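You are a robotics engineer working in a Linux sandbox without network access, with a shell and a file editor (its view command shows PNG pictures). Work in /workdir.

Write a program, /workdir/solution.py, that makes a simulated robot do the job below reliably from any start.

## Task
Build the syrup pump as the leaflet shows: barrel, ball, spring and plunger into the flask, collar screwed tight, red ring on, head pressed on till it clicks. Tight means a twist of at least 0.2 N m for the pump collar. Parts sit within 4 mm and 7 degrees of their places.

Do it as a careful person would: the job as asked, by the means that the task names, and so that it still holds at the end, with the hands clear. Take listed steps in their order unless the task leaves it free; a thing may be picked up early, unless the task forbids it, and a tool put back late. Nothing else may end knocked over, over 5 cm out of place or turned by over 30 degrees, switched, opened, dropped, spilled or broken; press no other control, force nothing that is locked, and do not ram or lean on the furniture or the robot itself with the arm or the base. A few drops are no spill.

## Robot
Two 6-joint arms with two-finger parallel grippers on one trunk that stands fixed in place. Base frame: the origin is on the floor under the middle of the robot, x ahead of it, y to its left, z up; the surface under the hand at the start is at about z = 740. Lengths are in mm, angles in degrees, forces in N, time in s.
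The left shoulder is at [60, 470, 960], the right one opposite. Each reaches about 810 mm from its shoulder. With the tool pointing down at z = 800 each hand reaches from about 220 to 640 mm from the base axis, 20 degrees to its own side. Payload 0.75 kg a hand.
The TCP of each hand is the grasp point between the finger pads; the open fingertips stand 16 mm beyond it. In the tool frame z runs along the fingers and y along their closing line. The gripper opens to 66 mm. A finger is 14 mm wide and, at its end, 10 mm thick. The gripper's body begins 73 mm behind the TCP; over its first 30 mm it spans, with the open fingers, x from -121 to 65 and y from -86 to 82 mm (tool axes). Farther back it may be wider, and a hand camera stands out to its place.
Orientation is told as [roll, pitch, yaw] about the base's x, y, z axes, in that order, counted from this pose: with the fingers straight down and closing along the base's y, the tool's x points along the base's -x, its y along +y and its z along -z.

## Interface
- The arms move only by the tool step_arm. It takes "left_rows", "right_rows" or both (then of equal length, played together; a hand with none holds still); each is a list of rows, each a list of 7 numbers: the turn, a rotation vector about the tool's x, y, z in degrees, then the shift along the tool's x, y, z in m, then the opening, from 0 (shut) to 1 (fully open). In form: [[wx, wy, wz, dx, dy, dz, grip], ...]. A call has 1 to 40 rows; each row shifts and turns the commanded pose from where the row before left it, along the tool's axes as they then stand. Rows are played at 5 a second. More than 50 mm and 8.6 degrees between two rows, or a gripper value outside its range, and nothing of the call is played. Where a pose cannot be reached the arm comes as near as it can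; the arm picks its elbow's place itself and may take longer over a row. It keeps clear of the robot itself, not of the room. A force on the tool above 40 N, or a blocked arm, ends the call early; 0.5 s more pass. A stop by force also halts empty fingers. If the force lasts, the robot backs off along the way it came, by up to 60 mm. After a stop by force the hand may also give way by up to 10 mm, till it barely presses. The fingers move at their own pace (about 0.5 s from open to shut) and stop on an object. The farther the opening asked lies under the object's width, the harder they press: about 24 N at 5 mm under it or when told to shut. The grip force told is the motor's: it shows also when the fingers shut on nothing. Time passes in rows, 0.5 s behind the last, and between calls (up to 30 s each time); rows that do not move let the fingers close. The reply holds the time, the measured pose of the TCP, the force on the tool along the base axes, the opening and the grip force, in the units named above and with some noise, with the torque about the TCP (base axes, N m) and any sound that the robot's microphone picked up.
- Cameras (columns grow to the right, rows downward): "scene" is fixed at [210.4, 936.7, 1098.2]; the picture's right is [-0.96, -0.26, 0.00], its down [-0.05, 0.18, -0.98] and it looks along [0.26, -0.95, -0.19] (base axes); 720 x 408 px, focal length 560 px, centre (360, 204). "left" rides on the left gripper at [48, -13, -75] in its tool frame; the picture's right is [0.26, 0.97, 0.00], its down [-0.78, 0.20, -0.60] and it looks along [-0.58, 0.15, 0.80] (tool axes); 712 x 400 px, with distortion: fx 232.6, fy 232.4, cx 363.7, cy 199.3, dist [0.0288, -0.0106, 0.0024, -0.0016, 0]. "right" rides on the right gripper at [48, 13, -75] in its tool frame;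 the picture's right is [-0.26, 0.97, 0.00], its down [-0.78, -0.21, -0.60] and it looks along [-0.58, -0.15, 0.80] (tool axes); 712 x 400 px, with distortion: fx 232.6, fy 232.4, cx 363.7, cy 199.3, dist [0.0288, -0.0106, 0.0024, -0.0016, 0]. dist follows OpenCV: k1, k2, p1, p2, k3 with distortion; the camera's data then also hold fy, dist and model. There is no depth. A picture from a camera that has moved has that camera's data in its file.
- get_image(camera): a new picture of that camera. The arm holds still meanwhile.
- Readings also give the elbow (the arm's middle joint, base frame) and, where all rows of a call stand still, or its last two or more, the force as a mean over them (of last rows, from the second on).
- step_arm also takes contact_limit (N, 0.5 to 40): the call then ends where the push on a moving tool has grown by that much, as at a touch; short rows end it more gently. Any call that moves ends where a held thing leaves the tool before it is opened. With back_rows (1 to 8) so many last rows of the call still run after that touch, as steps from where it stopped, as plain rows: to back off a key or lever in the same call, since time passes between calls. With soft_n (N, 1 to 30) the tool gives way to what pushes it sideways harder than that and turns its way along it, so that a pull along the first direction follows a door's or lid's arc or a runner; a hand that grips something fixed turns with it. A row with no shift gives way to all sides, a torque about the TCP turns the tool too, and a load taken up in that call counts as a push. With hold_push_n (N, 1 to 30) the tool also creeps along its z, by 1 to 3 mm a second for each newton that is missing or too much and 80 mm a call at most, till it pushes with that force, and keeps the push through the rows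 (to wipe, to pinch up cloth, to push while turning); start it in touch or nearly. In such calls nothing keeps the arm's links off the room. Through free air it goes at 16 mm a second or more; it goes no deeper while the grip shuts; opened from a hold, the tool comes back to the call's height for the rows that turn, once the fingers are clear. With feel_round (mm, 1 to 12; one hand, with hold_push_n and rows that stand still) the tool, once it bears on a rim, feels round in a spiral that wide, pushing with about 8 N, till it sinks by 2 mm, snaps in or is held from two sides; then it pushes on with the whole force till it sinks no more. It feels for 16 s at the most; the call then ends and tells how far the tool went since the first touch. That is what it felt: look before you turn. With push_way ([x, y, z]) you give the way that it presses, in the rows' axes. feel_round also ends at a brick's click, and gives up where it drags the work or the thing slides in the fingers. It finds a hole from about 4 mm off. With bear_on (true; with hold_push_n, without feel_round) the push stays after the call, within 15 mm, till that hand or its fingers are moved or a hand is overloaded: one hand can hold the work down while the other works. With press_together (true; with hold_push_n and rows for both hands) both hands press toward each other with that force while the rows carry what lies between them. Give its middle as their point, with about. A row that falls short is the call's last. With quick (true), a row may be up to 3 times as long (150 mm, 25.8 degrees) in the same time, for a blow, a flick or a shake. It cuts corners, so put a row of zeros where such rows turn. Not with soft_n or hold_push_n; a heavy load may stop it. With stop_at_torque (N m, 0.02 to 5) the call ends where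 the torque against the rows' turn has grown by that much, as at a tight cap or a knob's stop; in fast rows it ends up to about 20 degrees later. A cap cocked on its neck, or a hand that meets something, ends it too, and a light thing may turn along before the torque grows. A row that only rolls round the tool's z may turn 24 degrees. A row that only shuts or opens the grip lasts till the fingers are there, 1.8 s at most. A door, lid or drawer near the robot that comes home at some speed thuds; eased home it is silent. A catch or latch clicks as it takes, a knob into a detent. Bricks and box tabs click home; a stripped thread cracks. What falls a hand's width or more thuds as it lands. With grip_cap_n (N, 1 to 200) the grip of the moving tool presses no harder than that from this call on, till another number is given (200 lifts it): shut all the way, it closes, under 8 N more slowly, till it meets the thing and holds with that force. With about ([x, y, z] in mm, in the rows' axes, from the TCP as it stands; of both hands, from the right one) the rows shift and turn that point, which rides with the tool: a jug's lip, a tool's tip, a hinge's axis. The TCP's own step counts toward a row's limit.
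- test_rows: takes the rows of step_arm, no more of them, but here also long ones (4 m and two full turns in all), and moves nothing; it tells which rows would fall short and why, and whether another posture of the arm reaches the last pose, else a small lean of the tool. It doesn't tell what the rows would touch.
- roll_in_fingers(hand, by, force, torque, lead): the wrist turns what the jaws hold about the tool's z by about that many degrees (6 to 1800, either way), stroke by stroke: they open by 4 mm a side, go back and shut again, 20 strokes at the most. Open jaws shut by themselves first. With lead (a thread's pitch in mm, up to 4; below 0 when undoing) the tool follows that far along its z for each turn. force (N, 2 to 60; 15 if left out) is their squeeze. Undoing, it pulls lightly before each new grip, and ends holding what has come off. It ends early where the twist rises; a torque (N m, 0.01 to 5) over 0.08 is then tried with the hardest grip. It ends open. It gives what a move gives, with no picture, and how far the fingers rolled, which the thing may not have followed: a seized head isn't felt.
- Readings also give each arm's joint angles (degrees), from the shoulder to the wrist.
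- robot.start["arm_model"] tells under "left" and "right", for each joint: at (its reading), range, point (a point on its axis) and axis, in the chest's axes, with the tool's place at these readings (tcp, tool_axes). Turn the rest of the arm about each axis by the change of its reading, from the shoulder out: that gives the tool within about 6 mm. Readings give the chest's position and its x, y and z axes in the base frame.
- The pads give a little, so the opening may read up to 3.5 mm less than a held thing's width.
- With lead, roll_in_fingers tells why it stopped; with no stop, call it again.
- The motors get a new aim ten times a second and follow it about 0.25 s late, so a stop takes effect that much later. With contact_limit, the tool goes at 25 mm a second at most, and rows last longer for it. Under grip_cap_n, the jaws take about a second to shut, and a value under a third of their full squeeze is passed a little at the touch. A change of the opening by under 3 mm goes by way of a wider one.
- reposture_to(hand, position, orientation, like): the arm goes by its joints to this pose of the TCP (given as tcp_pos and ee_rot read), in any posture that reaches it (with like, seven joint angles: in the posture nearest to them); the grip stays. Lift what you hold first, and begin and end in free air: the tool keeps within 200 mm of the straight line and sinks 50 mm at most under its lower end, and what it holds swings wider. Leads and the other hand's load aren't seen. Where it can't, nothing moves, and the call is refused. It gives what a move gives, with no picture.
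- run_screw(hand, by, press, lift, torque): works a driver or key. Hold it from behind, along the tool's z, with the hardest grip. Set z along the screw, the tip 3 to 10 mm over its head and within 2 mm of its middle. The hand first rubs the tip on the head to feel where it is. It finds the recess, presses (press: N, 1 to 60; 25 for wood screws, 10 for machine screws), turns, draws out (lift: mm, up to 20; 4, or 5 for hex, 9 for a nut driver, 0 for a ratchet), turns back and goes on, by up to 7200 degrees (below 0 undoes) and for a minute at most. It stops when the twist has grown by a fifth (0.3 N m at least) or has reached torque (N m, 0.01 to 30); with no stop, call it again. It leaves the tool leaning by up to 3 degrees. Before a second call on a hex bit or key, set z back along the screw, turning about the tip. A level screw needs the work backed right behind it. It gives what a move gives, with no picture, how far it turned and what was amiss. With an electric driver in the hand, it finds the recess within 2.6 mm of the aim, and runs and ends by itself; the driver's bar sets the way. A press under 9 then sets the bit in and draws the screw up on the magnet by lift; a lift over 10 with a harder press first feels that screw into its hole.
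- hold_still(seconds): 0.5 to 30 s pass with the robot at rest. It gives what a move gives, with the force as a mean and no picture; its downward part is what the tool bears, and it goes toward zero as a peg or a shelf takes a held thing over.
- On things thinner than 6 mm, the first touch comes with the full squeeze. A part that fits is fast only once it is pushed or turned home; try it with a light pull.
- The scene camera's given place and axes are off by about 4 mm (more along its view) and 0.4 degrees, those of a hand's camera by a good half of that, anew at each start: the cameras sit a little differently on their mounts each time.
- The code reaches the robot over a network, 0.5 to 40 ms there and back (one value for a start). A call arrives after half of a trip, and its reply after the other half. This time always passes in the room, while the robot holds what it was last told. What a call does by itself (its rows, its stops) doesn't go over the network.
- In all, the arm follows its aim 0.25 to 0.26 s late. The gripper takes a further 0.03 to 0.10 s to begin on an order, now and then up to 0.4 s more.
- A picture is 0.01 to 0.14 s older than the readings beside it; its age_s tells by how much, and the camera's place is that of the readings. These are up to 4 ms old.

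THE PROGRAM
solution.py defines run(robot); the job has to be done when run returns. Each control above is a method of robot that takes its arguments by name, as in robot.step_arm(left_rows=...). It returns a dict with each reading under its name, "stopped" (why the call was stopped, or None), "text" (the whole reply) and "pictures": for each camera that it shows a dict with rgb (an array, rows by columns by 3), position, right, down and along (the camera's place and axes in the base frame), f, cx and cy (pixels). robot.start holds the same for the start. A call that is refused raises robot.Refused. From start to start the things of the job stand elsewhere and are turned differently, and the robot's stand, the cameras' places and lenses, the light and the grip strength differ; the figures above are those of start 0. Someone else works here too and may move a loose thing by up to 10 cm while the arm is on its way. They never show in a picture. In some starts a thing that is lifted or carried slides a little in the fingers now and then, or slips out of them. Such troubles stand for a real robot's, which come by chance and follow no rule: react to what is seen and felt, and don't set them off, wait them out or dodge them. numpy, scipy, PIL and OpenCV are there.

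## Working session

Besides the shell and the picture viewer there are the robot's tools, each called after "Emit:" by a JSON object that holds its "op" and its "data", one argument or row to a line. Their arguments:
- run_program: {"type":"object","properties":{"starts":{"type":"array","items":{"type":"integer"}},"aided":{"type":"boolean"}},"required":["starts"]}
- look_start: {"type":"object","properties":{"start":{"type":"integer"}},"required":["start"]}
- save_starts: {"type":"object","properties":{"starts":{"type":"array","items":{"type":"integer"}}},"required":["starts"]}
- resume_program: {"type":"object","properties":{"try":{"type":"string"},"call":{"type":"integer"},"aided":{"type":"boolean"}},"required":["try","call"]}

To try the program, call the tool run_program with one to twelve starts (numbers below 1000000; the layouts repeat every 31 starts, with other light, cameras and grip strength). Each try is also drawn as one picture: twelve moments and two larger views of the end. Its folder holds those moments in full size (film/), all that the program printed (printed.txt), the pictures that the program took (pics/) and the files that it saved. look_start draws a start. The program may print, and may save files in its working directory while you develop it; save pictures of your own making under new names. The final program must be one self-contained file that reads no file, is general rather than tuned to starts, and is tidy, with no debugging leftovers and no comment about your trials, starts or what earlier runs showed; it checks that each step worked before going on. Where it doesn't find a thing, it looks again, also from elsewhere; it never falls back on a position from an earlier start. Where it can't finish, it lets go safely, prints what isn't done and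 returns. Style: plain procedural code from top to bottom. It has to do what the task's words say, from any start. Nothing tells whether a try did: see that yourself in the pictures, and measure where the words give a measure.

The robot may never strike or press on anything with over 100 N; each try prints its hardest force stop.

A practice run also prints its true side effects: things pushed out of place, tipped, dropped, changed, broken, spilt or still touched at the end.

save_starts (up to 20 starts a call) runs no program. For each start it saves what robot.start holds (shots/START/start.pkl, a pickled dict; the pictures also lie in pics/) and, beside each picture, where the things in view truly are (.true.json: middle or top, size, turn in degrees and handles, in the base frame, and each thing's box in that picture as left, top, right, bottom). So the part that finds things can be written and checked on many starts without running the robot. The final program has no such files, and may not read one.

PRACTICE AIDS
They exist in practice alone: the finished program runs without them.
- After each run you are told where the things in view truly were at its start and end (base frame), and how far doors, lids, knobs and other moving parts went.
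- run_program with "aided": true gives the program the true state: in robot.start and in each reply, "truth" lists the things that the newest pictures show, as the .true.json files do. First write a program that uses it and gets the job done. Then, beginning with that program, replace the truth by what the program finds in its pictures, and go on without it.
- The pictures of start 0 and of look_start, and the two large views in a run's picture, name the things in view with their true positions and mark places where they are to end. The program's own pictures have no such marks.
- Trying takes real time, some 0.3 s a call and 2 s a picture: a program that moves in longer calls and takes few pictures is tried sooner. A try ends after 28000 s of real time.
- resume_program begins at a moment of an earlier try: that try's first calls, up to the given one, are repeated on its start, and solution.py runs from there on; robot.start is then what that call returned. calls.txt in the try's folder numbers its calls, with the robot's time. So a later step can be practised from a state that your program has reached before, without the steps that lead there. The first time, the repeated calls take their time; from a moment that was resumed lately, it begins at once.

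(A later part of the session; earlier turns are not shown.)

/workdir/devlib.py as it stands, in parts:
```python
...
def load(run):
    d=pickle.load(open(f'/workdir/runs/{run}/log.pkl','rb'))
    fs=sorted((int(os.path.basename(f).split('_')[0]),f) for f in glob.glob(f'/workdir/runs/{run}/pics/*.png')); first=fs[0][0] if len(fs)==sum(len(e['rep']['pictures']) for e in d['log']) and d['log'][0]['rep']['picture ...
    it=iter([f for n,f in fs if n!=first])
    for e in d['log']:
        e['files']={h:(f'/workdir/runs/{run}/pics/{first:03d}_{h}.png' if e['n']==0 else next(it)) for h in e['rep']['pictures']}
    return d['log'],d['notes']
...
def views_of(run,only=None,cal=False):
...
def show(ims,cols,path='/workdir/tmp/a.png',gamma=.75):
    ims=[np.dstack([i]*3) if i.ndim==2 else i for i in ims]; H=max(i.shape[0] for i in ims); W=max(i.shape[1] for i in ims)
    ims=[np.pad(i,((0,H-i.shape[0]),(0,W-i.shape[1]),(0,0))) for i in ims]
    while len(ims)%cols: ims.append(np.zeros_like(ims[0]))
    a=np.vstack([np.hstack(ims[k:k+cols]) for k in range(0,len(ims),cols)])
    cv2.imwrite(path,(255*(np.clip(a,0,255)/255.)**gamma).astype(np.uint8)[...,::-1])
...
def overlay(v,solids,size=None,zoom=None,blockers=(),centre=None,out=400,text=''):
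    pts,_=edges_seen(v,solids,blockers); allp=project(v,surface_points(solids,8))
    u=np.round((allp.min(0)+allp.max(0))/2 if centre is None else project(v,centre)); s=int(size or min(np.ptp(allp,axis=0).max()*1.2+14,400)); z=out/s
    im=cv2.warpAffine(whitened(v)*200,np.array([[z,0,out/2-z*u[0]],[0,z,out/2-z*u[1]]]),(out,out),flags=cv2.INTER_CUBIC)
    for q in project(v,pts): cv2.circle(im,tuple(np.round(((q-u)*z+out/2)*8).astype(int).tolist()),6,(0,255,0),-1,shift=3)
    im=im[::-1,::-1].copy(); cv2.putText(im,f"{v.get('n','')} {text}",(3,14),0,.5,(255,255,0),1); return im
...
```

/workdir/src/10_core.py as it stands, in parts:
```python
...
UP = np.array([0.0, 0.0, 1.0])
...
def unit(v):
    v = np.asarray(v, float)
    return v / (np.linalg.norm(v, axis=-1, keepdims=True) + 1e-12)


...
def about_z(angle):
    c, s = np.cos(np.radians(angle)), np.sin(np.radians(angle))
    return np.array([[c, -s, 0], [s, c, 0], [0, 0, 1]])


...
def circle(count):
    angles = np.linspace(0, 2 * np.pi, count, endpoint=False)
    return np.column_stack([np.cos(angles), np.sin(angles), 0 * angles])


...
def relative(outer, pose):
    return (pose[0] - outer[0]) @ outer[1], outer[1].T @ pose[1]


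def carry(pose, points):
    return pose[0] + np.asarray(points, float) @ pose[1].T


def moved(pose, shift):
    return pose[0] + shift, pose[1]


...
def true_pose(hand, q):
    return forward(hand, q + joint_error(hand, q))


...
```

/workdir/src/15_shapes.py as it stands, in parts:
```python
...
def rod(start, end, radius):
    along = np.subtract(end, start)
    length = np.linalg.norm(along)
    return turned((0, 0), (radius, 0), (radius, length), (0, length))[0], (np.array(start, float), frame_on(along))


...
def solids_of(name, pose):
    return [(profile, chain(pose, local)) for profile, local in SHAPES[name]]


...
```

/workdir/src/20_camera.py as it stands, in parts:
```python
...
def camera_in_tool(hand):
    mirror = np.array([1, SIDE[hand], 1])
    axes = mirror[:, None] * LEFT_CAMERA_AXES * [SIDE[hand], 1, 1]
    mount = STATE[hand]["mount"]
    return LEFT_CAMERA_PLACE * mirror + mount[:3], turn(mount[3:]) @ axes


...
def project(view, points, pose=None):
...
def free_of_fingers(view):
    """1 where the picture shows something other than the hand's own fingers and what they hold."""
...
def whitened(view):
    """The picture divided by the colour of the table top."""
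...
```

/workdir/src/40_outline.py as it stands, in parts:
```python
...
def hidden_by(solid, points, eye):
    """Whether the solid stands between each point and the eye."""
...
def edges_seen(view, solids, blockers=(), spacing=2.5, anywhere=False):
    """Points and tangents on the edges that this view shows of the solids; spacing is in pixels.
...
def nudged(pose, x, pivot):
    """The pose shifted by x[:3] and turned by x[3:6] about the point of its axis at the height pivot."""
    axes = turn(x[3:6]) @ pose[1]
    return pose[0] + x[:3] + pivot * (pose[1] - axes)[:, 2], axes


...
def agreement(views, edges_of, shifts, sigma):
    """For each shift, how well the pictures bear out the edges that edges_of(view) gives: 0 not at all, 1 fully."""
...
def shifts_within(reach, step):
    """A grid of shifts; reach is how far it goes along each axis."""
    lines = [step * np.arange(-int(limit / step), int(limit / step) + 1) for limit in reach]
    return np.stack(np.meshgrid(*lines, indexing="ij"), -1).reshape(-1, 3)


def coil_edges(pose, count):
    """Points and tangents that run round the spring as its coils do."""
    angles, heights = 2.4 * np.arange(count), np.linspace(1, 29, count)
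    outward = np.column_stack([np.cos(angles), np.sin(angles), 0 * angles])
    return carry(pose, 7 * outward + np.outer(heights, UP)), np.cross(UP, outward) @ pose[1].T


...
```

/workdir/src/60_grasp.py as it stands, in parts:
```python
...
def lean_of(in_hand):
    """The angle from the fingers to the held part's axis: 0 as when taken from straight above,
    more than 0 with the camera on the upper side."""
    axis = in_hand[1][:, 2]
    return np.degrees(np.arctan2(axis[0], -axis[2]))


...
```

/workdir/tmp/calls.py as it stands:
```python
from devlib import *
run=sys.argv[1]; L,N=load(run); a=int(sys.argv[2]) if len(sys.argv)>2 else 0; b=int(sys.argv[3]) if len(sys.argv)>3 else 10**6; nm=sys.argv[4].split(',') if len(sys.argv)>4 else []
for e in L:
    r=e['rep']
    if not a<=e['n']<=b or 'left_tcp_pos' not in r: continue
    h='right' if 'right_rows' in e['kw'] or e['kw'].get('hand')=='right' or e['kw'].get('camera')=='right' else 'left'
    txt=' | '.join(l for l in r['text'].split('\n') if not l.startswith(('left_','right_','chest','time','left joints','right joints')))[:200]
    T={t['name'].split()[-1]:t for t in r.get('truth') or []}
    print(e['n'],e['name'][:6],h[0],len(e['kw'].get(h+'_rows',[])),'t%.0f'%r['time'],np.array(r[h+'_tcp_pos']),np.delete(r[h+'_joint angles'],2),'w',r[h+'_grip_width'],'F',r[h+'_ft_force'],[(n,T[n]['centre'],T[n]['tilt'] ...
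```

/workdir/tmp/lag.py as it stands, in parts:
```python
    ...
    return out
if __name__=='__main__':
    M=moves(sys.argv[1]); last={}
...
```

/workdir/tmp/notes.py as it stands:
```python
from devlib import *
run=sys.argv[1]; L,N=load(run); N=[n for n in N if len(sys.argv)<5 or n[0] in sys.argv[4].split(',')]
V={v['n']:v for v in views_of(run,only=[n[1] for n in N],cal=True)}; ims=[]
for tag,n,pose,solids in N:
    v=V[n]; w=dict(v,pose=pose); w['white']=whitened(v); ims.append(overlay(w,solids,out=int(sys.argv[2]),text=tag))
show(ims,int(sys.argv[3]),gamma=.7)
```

```bash
cd /workdir; ./py tmp/calls.py 026_start2 318 369 spring,plunger | cut -c1-250; ./py tmp/notes.py 026_start2 260 6 "pump" >/dev/null; cat > tmp/pick.py <<'E'
from devlib import *
run=sys.argv[1]; L,N=load(run); want=eval(sys.argv[2]); N=[n for n in N if n[1] in want and (len(sys.argv)<6 or n[0] in sys.argv[5].split(','))]
V={v['n']:v for v in views_of(run,only=[n[1] for n in N],cal=True)}; ims=[]
for tag,n,pose,solids in N:
    v=V[n]; w=dict(v,pose=pose); w['white']=whitened(v)
    if tag=='pump': ims.append(overlay(w,solids[1:] or solids,out=int(sys.argv[3]),text=tag,blockers=solids[:1],centre=solids[0][1][0]+[0,0,155],size=130))
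    else: ims.append(overlay(w,solids,out=int(sys.argv[3]),text=tag))
show(ims,int(sys.argv[4]),gamma=.7)
E
./py tmp/pick.py 026_start2 'range(300,375)' 300 5 pump
```

```text
318 step_a l 3 t469 [322.5 300.3 927.4] [ -0.9  31.7 118.4  64.4 105.1  26.7] w 14.3 F [1.2, 0.0, 1.9] [('spring', [310.0, 290.0, 923.0], 1), ('plunger', [483.0, -61.0, 785.0], 0)] 
319 step_a l 4 t471 [323.3 300.3 915.8] [ -0.9  33.9 117.8  64.  104.6  25.1] w 14.3 F [-3.4, 0.1, 2.4] [('spring', [311.0, 290.0, 912.0], 1), ('plunger', [483.0, -61.0, 785.0], 0)] 
320 step_a l 1 t471 [323.2 300.5 915.4] [ -0.9  33.9 117.8  63.9 104.6  25. ] w 14.3 F [-2.9, 0.0, 1.8] [('spring', [311.0, 290.0, 911.0], 1), ('plunger', [483.0, -61.0, 785.0], 0)] 
321 step_a l 1 t472 [325.  300.8 913.9] [ -1.1  34.  117.8  64.1 104.1  24.7] w 14.3 F [-2.5, 0.1, 1.6] [('spring', [313.0, 290.0, 910.0], 1), ('plunger', [483.0, -61.0, 785.0], 0)] 
322 step_a l 1 t473 [324.7 301.9 916.3] [ -1.2  33.5 117.8  63.9 104.2  24.7] w 14.3 F [0.1, 0.2, -2.2] [('spring', [313.0, 291.0, 912.0], 1), ('plunger', [483.0, -61.0, 785.0], 0)] 
323 step_a l 1 t474 [325.  301.9 916.5] [ -1.2  33.4 117.8  63.9 104.2  24.7] w 14.3 F [0.9, -0.1, -3.2] [('spring', [313.0, 291.0, 912.0], 1), ('plunger', [483.0, -61.0, 785.0], 0)] 
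324 step_a l 9 t476 [323.6 301.  903.7] [ -1.1  35.8 117.5  63.6 103.7  23.4] w 14.3 F [-3.8, -0.4, 3.5] [('spring', [311.0, 291.0, 900.0], 0), ('plunger', [483.0, -61.0, 785.0], 0)] 
325 step_a l 1 t477 [323.6 301.  903.5] [ -1.1  35.9 117.4  63.6 103.7  23.8] w 14.3 F [-0.2, -1.2, -2.7] [('spring', [311.0, 291.0, 899.0], 1), ('plunger', [483.0, -61.0, 785.0], 0)] 
327 step_a l 2 t478 [323.7 301.  903.6] [ -1.1  35.9 117.4  63.6 103.7  23.8] w 27.4 F [-0.1, -0.1, -1.7] [('spring', [312.0, 289.0, 854.0], 0), ('plunger', [483.0, -61.0, 785.0], 0)] 
328 step_a l 8 t480 [321.8 300.  940.9] [ -0.9  29.5 118.7  65.  106.1  29. ] w 27.4 F [3.0, -0.1, -2.5] [('spring', [312.0, 289.0, 854.0], 0), ('plunger', [483.0, -61.0, 785.0], 0)] 
329 step_a l 2 t482 [320.9 299.7 941.1] [ -0.8  29.5 119.   65.1 106.1  29. ] w 66.0 F [2.0, 0.2, -3.1] [('spring', [312.0, 289.0, 854.0], 0), ('plunger', [483.0, -61.0, 785.0], 0)] 
330 step_a l 5 t484 [ 274.2  299.  1009. ] [ -0.8  12.8 129.1  67.1 109.   35.6] w 66.0 F [5.2, -0.7, -2.7] [('spring', [312.0, 289.0, 854.0], 0), ('plunger', [483.0, -61.0, 785.0], 0)] 
332 step_a l 5 t485 [351.3 279.3 946. ] [  2.2  32.2 111.8  69.4 106.6  34.6] w 66.0 F [-4.2, 0.8, 2.4] [('spring', [312.0, 289.0, 854.0], 0), ('plunger', [483.0, -61.0, 785.0], 0)] 
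334 step_a l 2 t488 [351.8 279.1 945.5] [  2.3  32.3 111.6  69.4 106.6  34.6] w 66.0 F [-2.9, 0.1, 2.5] [('spring', [312.0, 289.0, 854.0], 0), ('plunger', [483.0, -61.0, 785.0], 0)] 
335 step_a l 38 t498 [501.3 -28.5 860.2] [47.2 51.8 50.9  5.8 47.2 -7.7] w 66.0 F [-2.3, 3.7, 0.9] [('spring', [312.0, 289.0, 854.0], 0), ('plunger', [483.0, -61.0, 785.0], 0)] 
337 step_a l 5 t500 [460.2 -91.1 855.1] [54.2 61.7 32.2  1.4 56.8  1.8] w 66.0 F [-7.8, 11.2, -0.3] [('spring', [312.0, 289.0, 854.0], 0), ('plunger', [483.0, -61.0, 785.0], 0)] 
339 step_a l 2 t503 [461.2 -92.4 854.1] [54.2 62.3 31.2  1.2 57.1  2. ] w 25.8 F [4.6, -5.5, 1.7] [('spring', [312.0, 289.0, 854.0], 0), ('plunger', [483.0, -61.0, 785.0], 0)] 
340 step_a l 8 t506 [479.1 -60.5 846.1] [50.5 56.5 44.3  5.1 49.8 -4.9] w 25.8 F [-0.6, 0.5, 0.1] [('spring', [312.0, 289.0, 854.0], 0), ('plunger', [483.0, -61.0, 785.0], 0)] 
341 step_a l 4 t507 [480.1 -59.4 818.6] [50.5 58.4 45.9  4.8 46.3 -5. ] w 25.8 F [2.8, -2.0, 2.1] [('spring', [312.0, 289.0, 854.0], 0), ('plunger', [483.0, -61.0, 785.0], 0)] 
342 step_a l 1 t508 [481.3 -58.5 821.1] [50.5 58.1 45.9  4.2 46.4 -5.3] w 25.8 F [5.5, -7.2, -1.6] [('spring', [312.0, 289.0, 854.0], 0), ('plunger', [483.0, -61.0, 785.0], 0)] 
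343 step_a l 1 t509 [482.8 -56.4 823.3] [50.5 57.9 45.9  3.2 46.8 -5.2] w 25.8 F [3.6, -3.2, -2.0] [('spring', [312.0, 289.0, 854.0], 0), ('plunger', [483.0, -61.0, 785.0], 0)] 
344 step_a l 1 t510 [481.6 -57.3 823.8] [50.5 57.8 45.9  3.8 46.9 -5.2] w 25.8 F [0.9, -2.3, -3.9] [('spring', [312.0, 289.0, 854.0], 0), ('plunger', [483.0, -61.0, 785.0], 0)] 
345 step_a l 1 t510 [482.8 -58.4 827.5] [50.5 57.6 45.9  3.7 46.5 -5.2] w 25.8 F [4.4, -6.0, -2.1] [('spring', [312.0, 289.0, 854.0], 0), ('plunger', [483.0, -61.0, 785.0], 0)] 
346 step_a l 5 t512 [478.6 -58.8 808.5] [50.5 58.9 46.9  5.3 44.9 -4.7] w 25.8 F [1.7, -2.6, 1.4] [('spring', [312.0, 289.0, 854.0], 0), ('plunger', [483.0, -61.0, 785.0], 0)] 
347 step_a l 1 t513 [481.1 -57.4 815.9] [50.5 58.1 47.   4.1 45.1 -4.8] w 25.8 F [3.9, -3.6, -3.3] [('spring', [312.0, 289.0, 854.0], 0), ('plunger', [483.0, -61.0, 785.0], 0)] 
348 step_a l 1 t513 [484.1 -59.1 819.9] [50.5 58.  47.   3.6 44.2 -4.8] w 25.8 F [6.7, -8.8, -2.4] [('spring', [312.0, 289.0, 854.0], 0), ('plunger', [483.0, -61.0, 785.0], 0)] 
349 step_a l 1 t514 [483.1 -57.9 817.4] [50.5 57.9 47.5  3.6 44.1 -4.8] w 25.8 F [1.8, -1.0, 1.6] [('spring', [312.0, 289.0, 854.0], 0), ('plunger', [483.0, -61.0, 785.0], 0)] 
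350 step_a l 2 t515 [482.8 -58.1 816.9] [50.7 57.9 47.6  3.1 44.  -4.6] w 8.3 F [1.2, -1.9, 3.9] [('spring', [312.0, 289.0, 854.0], 0), ('plunger', [483.0, -61.0, 785.0], 1)] 
351 step_a l 6 t517 [480.8 -59.5 838.1] [50.9 56.6 45.7  3.  47.6 -4.1] w 8.3 F [-0.4, 0.5, -3.5] [('spring', [312.0, 289.0, 854.0], 0), ('plunger', [481.0, -63.0, 806.0], 1)] 
352 step_a l 8 t519 [477.2 -60.8 871.9] [51.1 54.9 42.3  3.  53.5 -3.6] w 8.6 F [0.3, 1.7, -3.7] [('spring', [312.0, 289.0, 854.0], 0), ('plunger', [478.0, -63.0, 840.0], 1)] 
354 step_a l 22 t525 [310.1 324.4 984.3] [ 28.2 -29.1 137.2   4.3  42.6  -3.2] w 8.6 F [3.2, -2.0, 2.0] [('spring', [312.0, 289.0, 854.0], 0), ('plunger', [312.0, 324.0, 953.0], 1)] 
356 step_a l 5 t526 [288.2 257.1 980.8] [ 47.4 -23.2 133.4 -10.1  42.3  24.6] w 8.6 F [-2.0, 3.0, -0.9] [('spring', [312.0, 289.0, 854.0], 0), ('plunger', [291.0, 256.0, 950.0], 1)] 
358 step_a l 4 t528 [307.6 288.7 976.8] [ 37.6 -24.6 135.3  -3.2  40.2  10.6] w 8.6 F [2.7, -3.4, 1.2] [('spring', [312.0, 289.0, 854.0], 0), ('plunger', [310.0, 288.0, 946.0], 1)] 
359 step_a l 5 t530 [308.  289.8 966.6] [ 37.6 -24.  137.   -4.   37.7  11.7] w 8.6 F [-0.2, -0.7, 3.5] [('spring', [312.0, 289.0, 854.0], 0), ('plunger', [310.0, 289.0, 936.0], 1)] 
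360 step_a l 1 t531 [306.9 290.5 964.3] [ 37.6 -23.6 137.1  -4.   38.1  11.7] w 8.6 F [-0.2, 1.6, 0.7] [('spring', [312.0, 289.0, 854.0], 0), ('plunger', [309.0, 290.0, 934.0], 2)] 
361 step_a l 1 t531 [306.9 290.4 963.8] [ 37.6 -23.5 137.   -3.9  38.1  11.6] w 8.6 F [-1.9, -0.2, -0.4] [('spring', [312.0, 289.0, 854.0], 0), ('plunger', [309.0, 290.0, 933.0], 2)] 
362 step_a l 1 t532 [308.8 290.  964.8] [ 37.4 -23.5 137.   -4.   37.5  11.5] w 8.6 F [0.1, -0.5, 1.4] [('spring', [312.0, 289.0, 854.0], 0), ('plunger', [311.0, 289.0, 934.0], 1)] 
363 step_a l 1 t533 [308.9 290.  964.8] [ 37.4 -23.5 137.   -4.   37.5  11.5] w 8.6 F [0.4, -0.4, 0.5] [('spring', [312.0, 289.0, 854.0], 0), ('plunger', [311.0, 289.0, 934.0], 1)] 
364 step_a l 1 t534 [308.7 289.9 964.7] [ 37.4 -23.5 137.1  -3.7  37.5  11.5] w 8.6 F [0.2, -1.2, 0.4] [('spring', [312.0, 289.0, 854.0], 0), ('plunger', [311.0, 289.0, 934.0], 1)] 
365 step_a l 1 t534 [308.7 289.9 964.7] [ 37.4 -23.5 137.1  -3.7  37.5  11.5] w 8.6 F [0.4, -2.0, 0.4] [('spring', [312.0, 289.0, 854.0], 0), ('plunger', [311.0, 289.0, 934.0], 1)] 
366 step_a l 1 t535 [308.7 290.  964.6] [ 37.4 -23.5 137.1  -3.7  37.5  11.5] w 8.6 F [0.3, -0.9, 1.2] [('spring', [312.0, 289.0, 854.0], 0), ('plunger', [311.0, 289.0, 934.0], 1)] 
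367 step_a l 1 t536 [308.7 290.  964.6] [ 37.4 -23.5 137.1  -3.7  37.5  11.5] w 8.6 F [0.0, -1.2, 0.4] [('spring', [312.0, 289.0, 854.0], 0), ('plunger', [311.0, 289.0, 934.0], 1)] 
368 step_a l 9 t538 [309.7 289.9 957.9] [ 37.5 -23.  138.4  -4.5  35.   11.4] w 8.6 F [0.7, 1.4, 4.3] [('spring', [312.0, 289.0, 854.0], 0), ('plunger', [312.0, 289.0, 927.0], 1)] 
369 step_a l 8 t540 [306.7 288.4 993.1] [ 37.9 -25.9 133.   -3.4  43.9  10.7] w 8.6 F [0.8, 0.5, -3.2] [('spring', [312.0, 288.0, 854.0], 0), ('plunger', [309.0, 288.0, 962.0], 1)] 
```

View /workdir/tmp/a.png

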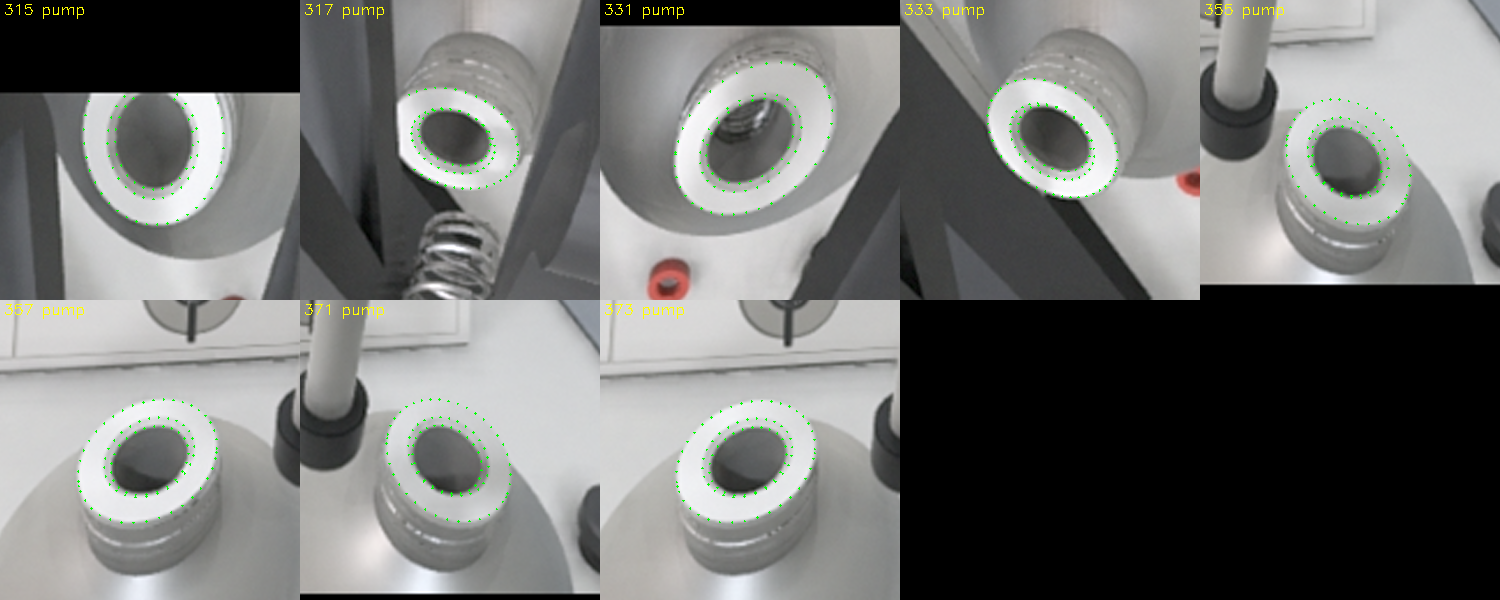

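```bash
cd /workdir; cat > tmp/sp.py <<'E'
from devlib import *
def own_view(v): return {**{k:v[k] for k in("hand","rgb","width","lens")},"pose":camera_in_tool(v['hand']),"load":[],"white":whitened(v)}
def past_ends(view,pose):
    eye=view['pose'][0]; ring=circle(40)
    points=carry(pose,np.vstack([7*ring+z*UP for z in(-2.5,-4.5,32.5,34.5)])); tang=np.tile(np.cross(UP,ring),(4,1))@pose[1].T
    free=~hidden_by(rod(*carry(pose,[(0,0,0),(0,0,30)]),8.6),eye+3*(points-eye),eye)
    return points[free],tang[free]
for run,ns in(('026_start2',[182,186,202,210,245,283,312,317,326]),('026_start15',[136,140,152])):
    L,N=load(run); V={v['n']:v for v in views_of(run,only=ns,cal=True)}
    for n in ns:
        v=V[n]; o=own_view(v)
        note=[x for x in N if x[0]=='load spring' and x[1]==(ns[0] if n<300 else 312)][0]
        ih=relative(true_pose('left',V[note[1]]['q']),note[3][0][1]); lean0=-10.3 if run.endswith('t2') and n<300 else lean_of(ih)
        ih=nudged(ih,[0,0,0,0,0,0],22)
        for sg in(1,-1):
            c=nudged(ih,[0,0,0,0,sg*(lean0-lean_of(ih)),0],22)
            if abs(lean_of(c)-lean0)<.5: ih=c;break
        sh=shifts_within((10,0,10),1); out=[]
        for lean in range(-24,25,4):
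            pose=nudged(ih,[0,0,0,0,lean,0],22); S=solids_of('spring',pose)
            def e(view):
                p,t=edges_seen(view,S,(),5,True); return p,t
            row=[]
            for sigma in(2.5,1.2):
                a=agreement([o],lambda w:edges_seen(w,S,(),2*sigma,True),sh,sigma); b=agreement([o],lambda w:coil_edges(pose,200),sh,sigma); c=agreement([o],lambda w:past_ends(w,pose),sh,sigma)
                row+=[((a+b)/2).max(),((a+b)/2-.4*c).max(),(a-.4*c).max()]
            out.append(row)
        out=np.array(out); print(run,n,'lean0 %.0f'%lean0,'best',(out.argmax(0)*4-24).tolist(),'max',out.max(0),'at0',out[6])
E
./py tmp/sp.py
```

```text
026_start2 182 lean0 -10 best [-16, -16, -16, -16, -16, -16] max [0.25 0.25 0.23 0.29 0.29 0.3 ] at0 [0.19 0.18 0.14 0.23 0.22 0.2 ]
026_start2 186 lean0 -10 best [-24, -24, 0, -4, -4, -4] max [0.29 0.28 0.23 0.36 0.33 0.38] at0 [0.27 0.24 0.23 0.34 0.33 0.37]
026_start2 202 lean0 -10 best [-24, -24, 0, -4, -4, -4] max [0.29 0.28 0.23 0.36 0.34 0.37] at0 [0.27 0.25 0.23 0.34 0.33 0.36]
026_start2 210 lean0 -10 best [-8, -16, -16, -8, -12, -8] max [0.24 0.23 0.22 0.3  0.29 0.32] at0 [0.22 0.21 0.19 0.27 0.27 0.29]
026_start2 245 lean0 -10 best [-8, 0, -8, -4, 0, 0] max [0.23 0.22 0.21 0.3  0.3  0.34] at0 [0.22 0.22 0.21 0.29 0.3  0.34]
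026_start2 283 lean0 -10 best [-16, -16, -16, -12, -20, -20] max [0.2  0.19 0.17 0.25 0.24 0.24] at0 [0.19 0.17 0.14 0.23 0.22 0.2 ]
026_start2 312 lean0 91 best [-20, -20, -20, 4, 4, 4] max [0.24 0.2  0.2  0.29 0.25 0.31] at0 [0.23 0.19 0.2  0.29 0.25 0.3 ]
026_start2 317 lean0 91 best [-20, -20, 4, 0, 8, 0] max [0.31 0.27 0.28 0.36 0.33 0.39] at0 [0.29 0.26 0.27 0.36 0.33 0.39]
026_start2 326 lean0 91 best [-20, 0, 0, -20, 0, 0] max [0.31 0.26 0.28 0.37 0.33 0.38] at0 [0.29 0.26 0.28 0.35 0.33 0.38]
026_start15 136 lean0 -25 best [24, 4, 0, -4, 0, 0] max [0.28 0.24 0.24 0.33 0.31 0.36] at0 [0.27 0.24 0.24 0.33 0.31 0.36]
026_start15 140 lean0 -25 best [-4, 24, -4, -4, 24, -4] max [0.3  0.29 0.28 0.36 0.36 0.41] at0 [0.29 0.28 0.27 0.36 0.35 0.41]
026_start15 152 lean0 -25 best [-4, 24, -4, -4, -4, -4] max [0.29 0.28 0.28 0.36 0.35 0.41] at0 [0.29 0.27 0.27 0.35 0.35 0.4 ]
```

```bash
cd /workdir; cat > tmp/sp2.py <<'E'
from devlib import *
ims=[]
for run,ns in(('026_start2',[182,186,296,301,312,317]),('026_start15',[136,140])):
    L,N=load(run); V={v['n']:v for v in views_of(run,only=ns,cal=True)}
    for n in ns:
        tag,_,pose,S=[x for x in N if x[1]==n and 'spring' in x[0]][0]; v=dict(V[n],pose=pose); u=np.round(project(v,carry(S[0][1],(0,0,15)))).astype(int)
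        z=4.5; im=cv2.warpAffine(whitened(V[n])*200,np.array([[z,0,200-z*u[0]],[0,z,225-z*u[1]]]),(400,450),flags=cv2.INTER_CUBIC); ims.append(im[::-1,::-1])
show(ims,4)
E
./py tmp/sp2.py
```

```text
(no output)
```

View /workdir/tmp/a.png

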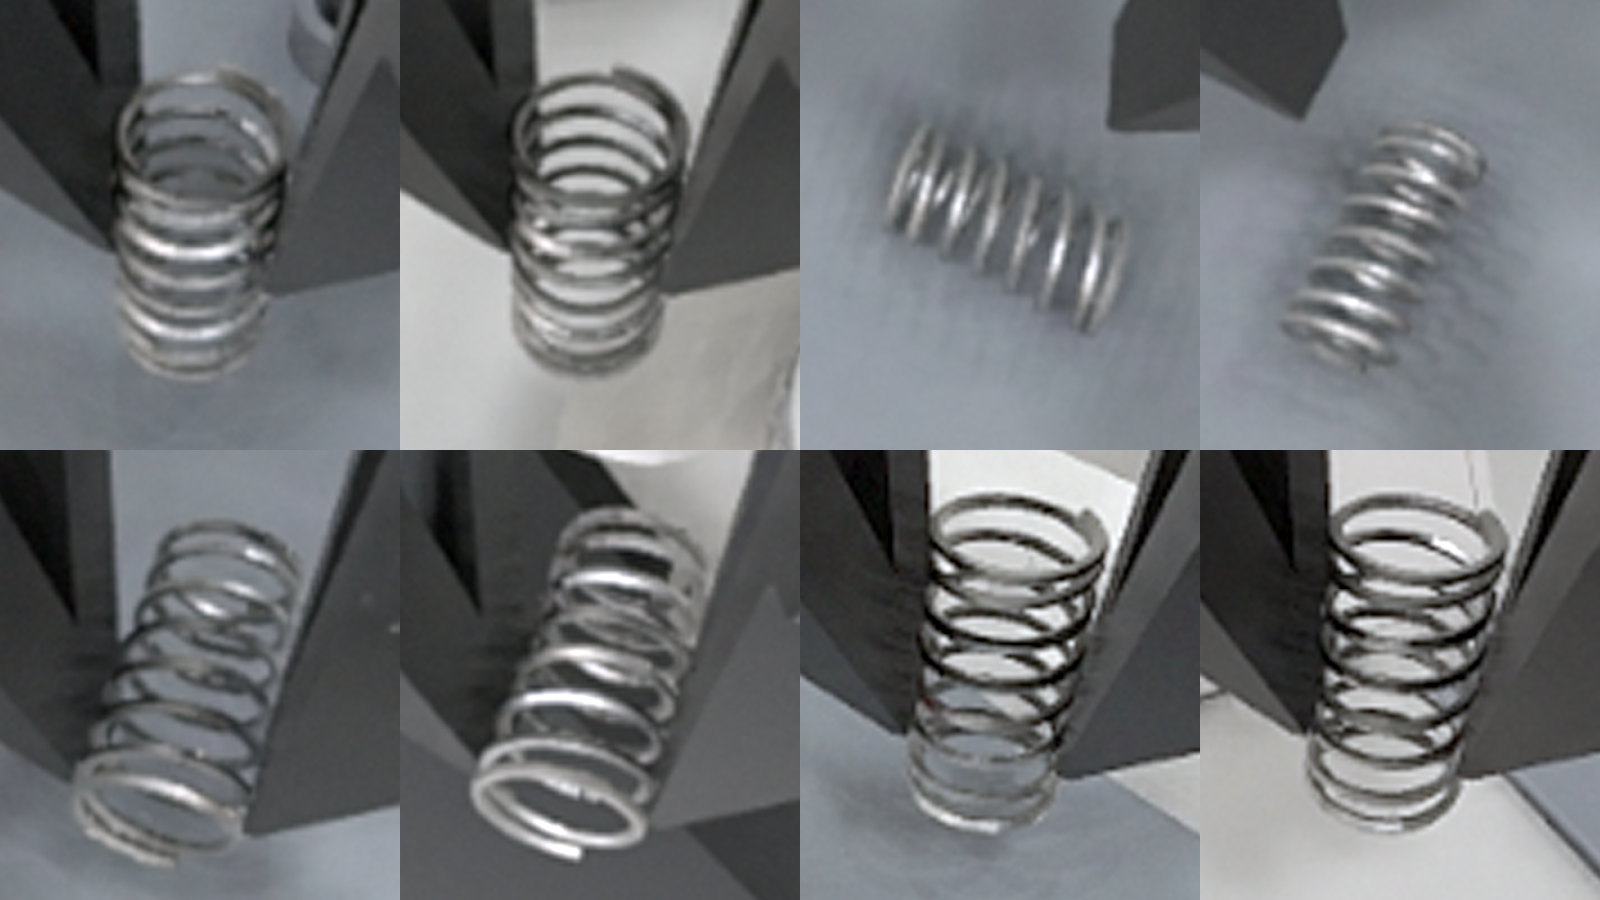

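```bash
cd /workdir; cat > tmp/sp3.py <<'E'
from devlib import *
from scipy.optimize import minimize
def own_view(v): return {**{k:v[k] for k in("hand","rgb","width","lens")},"pose":camera_in_tool(v['hand']),"load":[],"white":whitened(v)}
def helix(P,hand=1,count=260):
    R,w,N,e,ze,z0=P; t=np.linspace(0,N,count); z=np.interp(t,[0,e,N-e,N],[z0,z0+ze,30-z0-ze,30-z0]); a=2*np.pi*(t-N/2)*hand
    p=np.c_[R*np.cos(a),R*np.sin(a),z]; return p,unit(np.gradient(p,axis=0))
def edges(view,pose,P,hand,two=True):
    p,t=helix(P,hand); p=carry(pose,p); t=t@pose[1].T
    if not two: return p,t
    n=unit(np.cross(t,p-view['pose'][0]))*P[1]; return np.vstack([p+n,p-n]),np.vstack([t,t])
D=[]
for run,ns in(('026_start2',[186,202,317,326,182,283,312]),('026_start15',[136,140,152])):
    L,N=load(run); V={v['n']:v for v in views_of(run,only=ns,cal=True)}
    for n in ns:
        v=V[n]; o=own_view(v); free_of_fingers(o)
        note=[x for x in N if x[0]=='load spring' and x[1]==(182 if n in(182,186,202,283) else n)][0]
        ih=relative(true_pose('left',V[note[1]]['q']),note[3][0][1]); lean0=-10.3 if n in(182,186,202,283) else lean_of(ih)
        for sg in(1,-1):
            c=nudged(ih,[0,0,0,0,sg*(lean0-lean_of(ih)),0],22)
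            if abs(lean_of(c)-lean0)<.5: ih=c;break
        D.append((n,o,ih))
def spin(p,a): return p[0],p[1]@about_z(a)
if __name__=='__main__':
  sh=shifts_within((4,.6,4),.5)
  for hand in(1,-1):
    for Nn,e,ze in((7,.7,1.2),(7.5,1,1.5),(6.5,.5,.7),(7,1,1.5),(8,1,1.5),(7.25,.8,1.2)):
        P=(6.9,.7,Nn,e,ze,.7); out=[]
        for n,o,ih in [D[k] for k in(0,2,8)]:
            best=max((agreement([o],lambda v:edges(v,spin(nudged(ih,[0,0,0,0,l,0],22),a),P,hand),sh,.7).max(),l,a) for l in(-3,0,3) for a in range(0,360,30)); out.append(best)
        print(hand,P,np.array(out).ravel(),flush=True)
E
./py tmp/sp3.py
```

```text
1 (6.9, 0.7, 7, 0.7, 1.2, 0.7) [  0.37   0.   240.     0.38  -3.   180.     0.41  -3.   300.  ]
1 (6.9, 0.7, 7.5, 1, 1.5, 0.7) [  0.36  -3.   330.     0.38  -3.    30.     0.41  -3.     0.  ]
1 (6.9, 0.7, 6.5, 0.5, 0.7, 0.7) [  0.36  -3.   270.     0.37   0.   150.     0.4    3.   330.  ]
1 (6.9, 0.7, 7, 1, 1.5, 0.7) [  0.37  -3.   240.     0.41  -3.   180.     0.4    3.   270.  ]
1 (6.9, 0.7, 8, 1, 1.5, 0.7) [  0.37   0.    60.     0.4    0.   330.     0.41  -3.   270.  ]
1 (6.9, 0.7, 7.25, 0.8, 1.2, 0.7) [  0.36  -3.   300.     0.38   0.     0.     0.41  -3.   330.  ]
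-1 (6.9, 0.7, 7, 0.7, 1.2, 0.7) [  0.36  -3.    60.     0.37   0.   330.     0.39   3.    60.  ]
-1 (6.9, 0.7, 7.5, 1, 1.5, 0.7) [  0.35  -3.    60.     0.38   0.   330.     0.41   3.     0.  ]
-1 (6.9, 0.7, 6.5, 0.5, 0.7, 0.7) [  0.35  -3.   150.     0.37   3.   240.     0.39  -3.   150.  ]
-1 (6.9, 0.7, 7, 1, 1.5, 0.7) [ 0.36 -3.   60.    0.37 -3.   60.    0.4  -3.   90.  ]
-1 (6.9, 0.7, 8, 1, 1.5, 0.7) [  0.37  -3.   240.     0.37  -3.   150.     0.4   -3.    60.  ]
-1 (6.9, 0.7, 7.25, 0.8, 1.2, 0.7) [ 0.35  0.   90.    0.38  0.    0.    0.41  3.   30.  ]
```

```bash
cd /workdir; cat > tmp/sp4.py <<'E'
import sys; sys.path.insert(0,'/workdir/tmp')
from sp3 import *
def past_ends(view,pose):
    eye=view['pose'][0]; ring=circle(40)
    points=carry(pose,np.vstack([7*ring+z*UP for z in(-2.5,-4.5,32.5,34.5)])); tang=np.tile(np.cross(UP,ring),(4,1))@pose[1].T
    free=~hidden_by(rod(*carry(pose,[(0,0,0),(0,0,30)]),8.6),eye+3*(points-eye),eye)
    return points[free],tang[free]
ims=[]
for n,o,ih in D:
    if n in(182,186,202,283): ih=moved(ih,[-1.7,0,1.2])
    S=solids_of('spring',ih); sh=shifts_within((10,0,10),.5); toll=.006*np.linalg.norm(sh,axis=1); out=[]
    for sigma in(2.5,1.2):
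        a=agreement([o],lambda w:edges_seen(w,S,(),2*sigma,True),sh,sigma); b=agreement([o],lambda w:coil_edges(ih,200),sh,sigma); c=agreement([o],lambda w:past_ends(w,ih),sh,sigma)
        for s in((a+b)/2,a,a-.4*c): out.append(sh[(s-toll).argmax()][[0,2]])
    print(n,carry(ih,(0,0,22)),*out)
    ims.append(overlay(o,solids_of('spring',moved(ih,[out[4][0],0,out[4][1]])),size=90,out=300,text=str(n)))
show(ims,5)
E
./py tmp/sp4.py
```

```text
186 [ 3.28 -0.15  9.26] [0. 0.] [0.  0.5] [0. 0.] [0. 0.] [0. 0.] [0. 0.]
202 [ 3.28 -0.15  9.26] [0. 0.] [0.  0.5] [0. 0.] [0. 0.] [0. 0.] [0. 0.]
317 [ 4.2   0.09 12.59] [-1.  0.] [-1.5  1. ] [-1.5  1. ] [-1.   0.5] [-3.5  5. ] [-1.5  1.5]
326 [ 4.01 -0.02 12.95] [-1.  0.] [-1.5  0.5] [-1.  -0.5] [-1.  0.] [-1.5  0. ] [-1.  -0.5]
182 [ 3.28 -0.15  9.26] [0.5 0. ] [1. 1.] [0.5 0.5] [0. 0.] [0. 1.] [0.  0.5]
283 [ 3.28 -0.15  9.26] [1.5 0. ] [1.  0.5] [1. 0.] [ 1.5 -1. ] [1.  0.5] [1. 0.]
312 [ 3.38 -0.06 12.06] [0. 0.] [0.  0.5] [0.  0.5] [0. 1.] [0. 1.] [0. 1.]
136 [-0.95 -0.07  6.38] [0. 0.] [0. 0.] [0. 0.] [0. 0.] [-1.  1.] [-0.5  0.5]
140 [-0.86 -0.01  6.4 ] [0. 0.] [0. 0.] [0. 0.] [0. 0.] [-2.   2.5] [-1.5  1.5]
152 [-0.77  0.1   6.46] [0. 0.] [0. 0.] [-0.5  0.5] [-0.5  0.5] [-1.5  2. ] [-1.  1.]
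```

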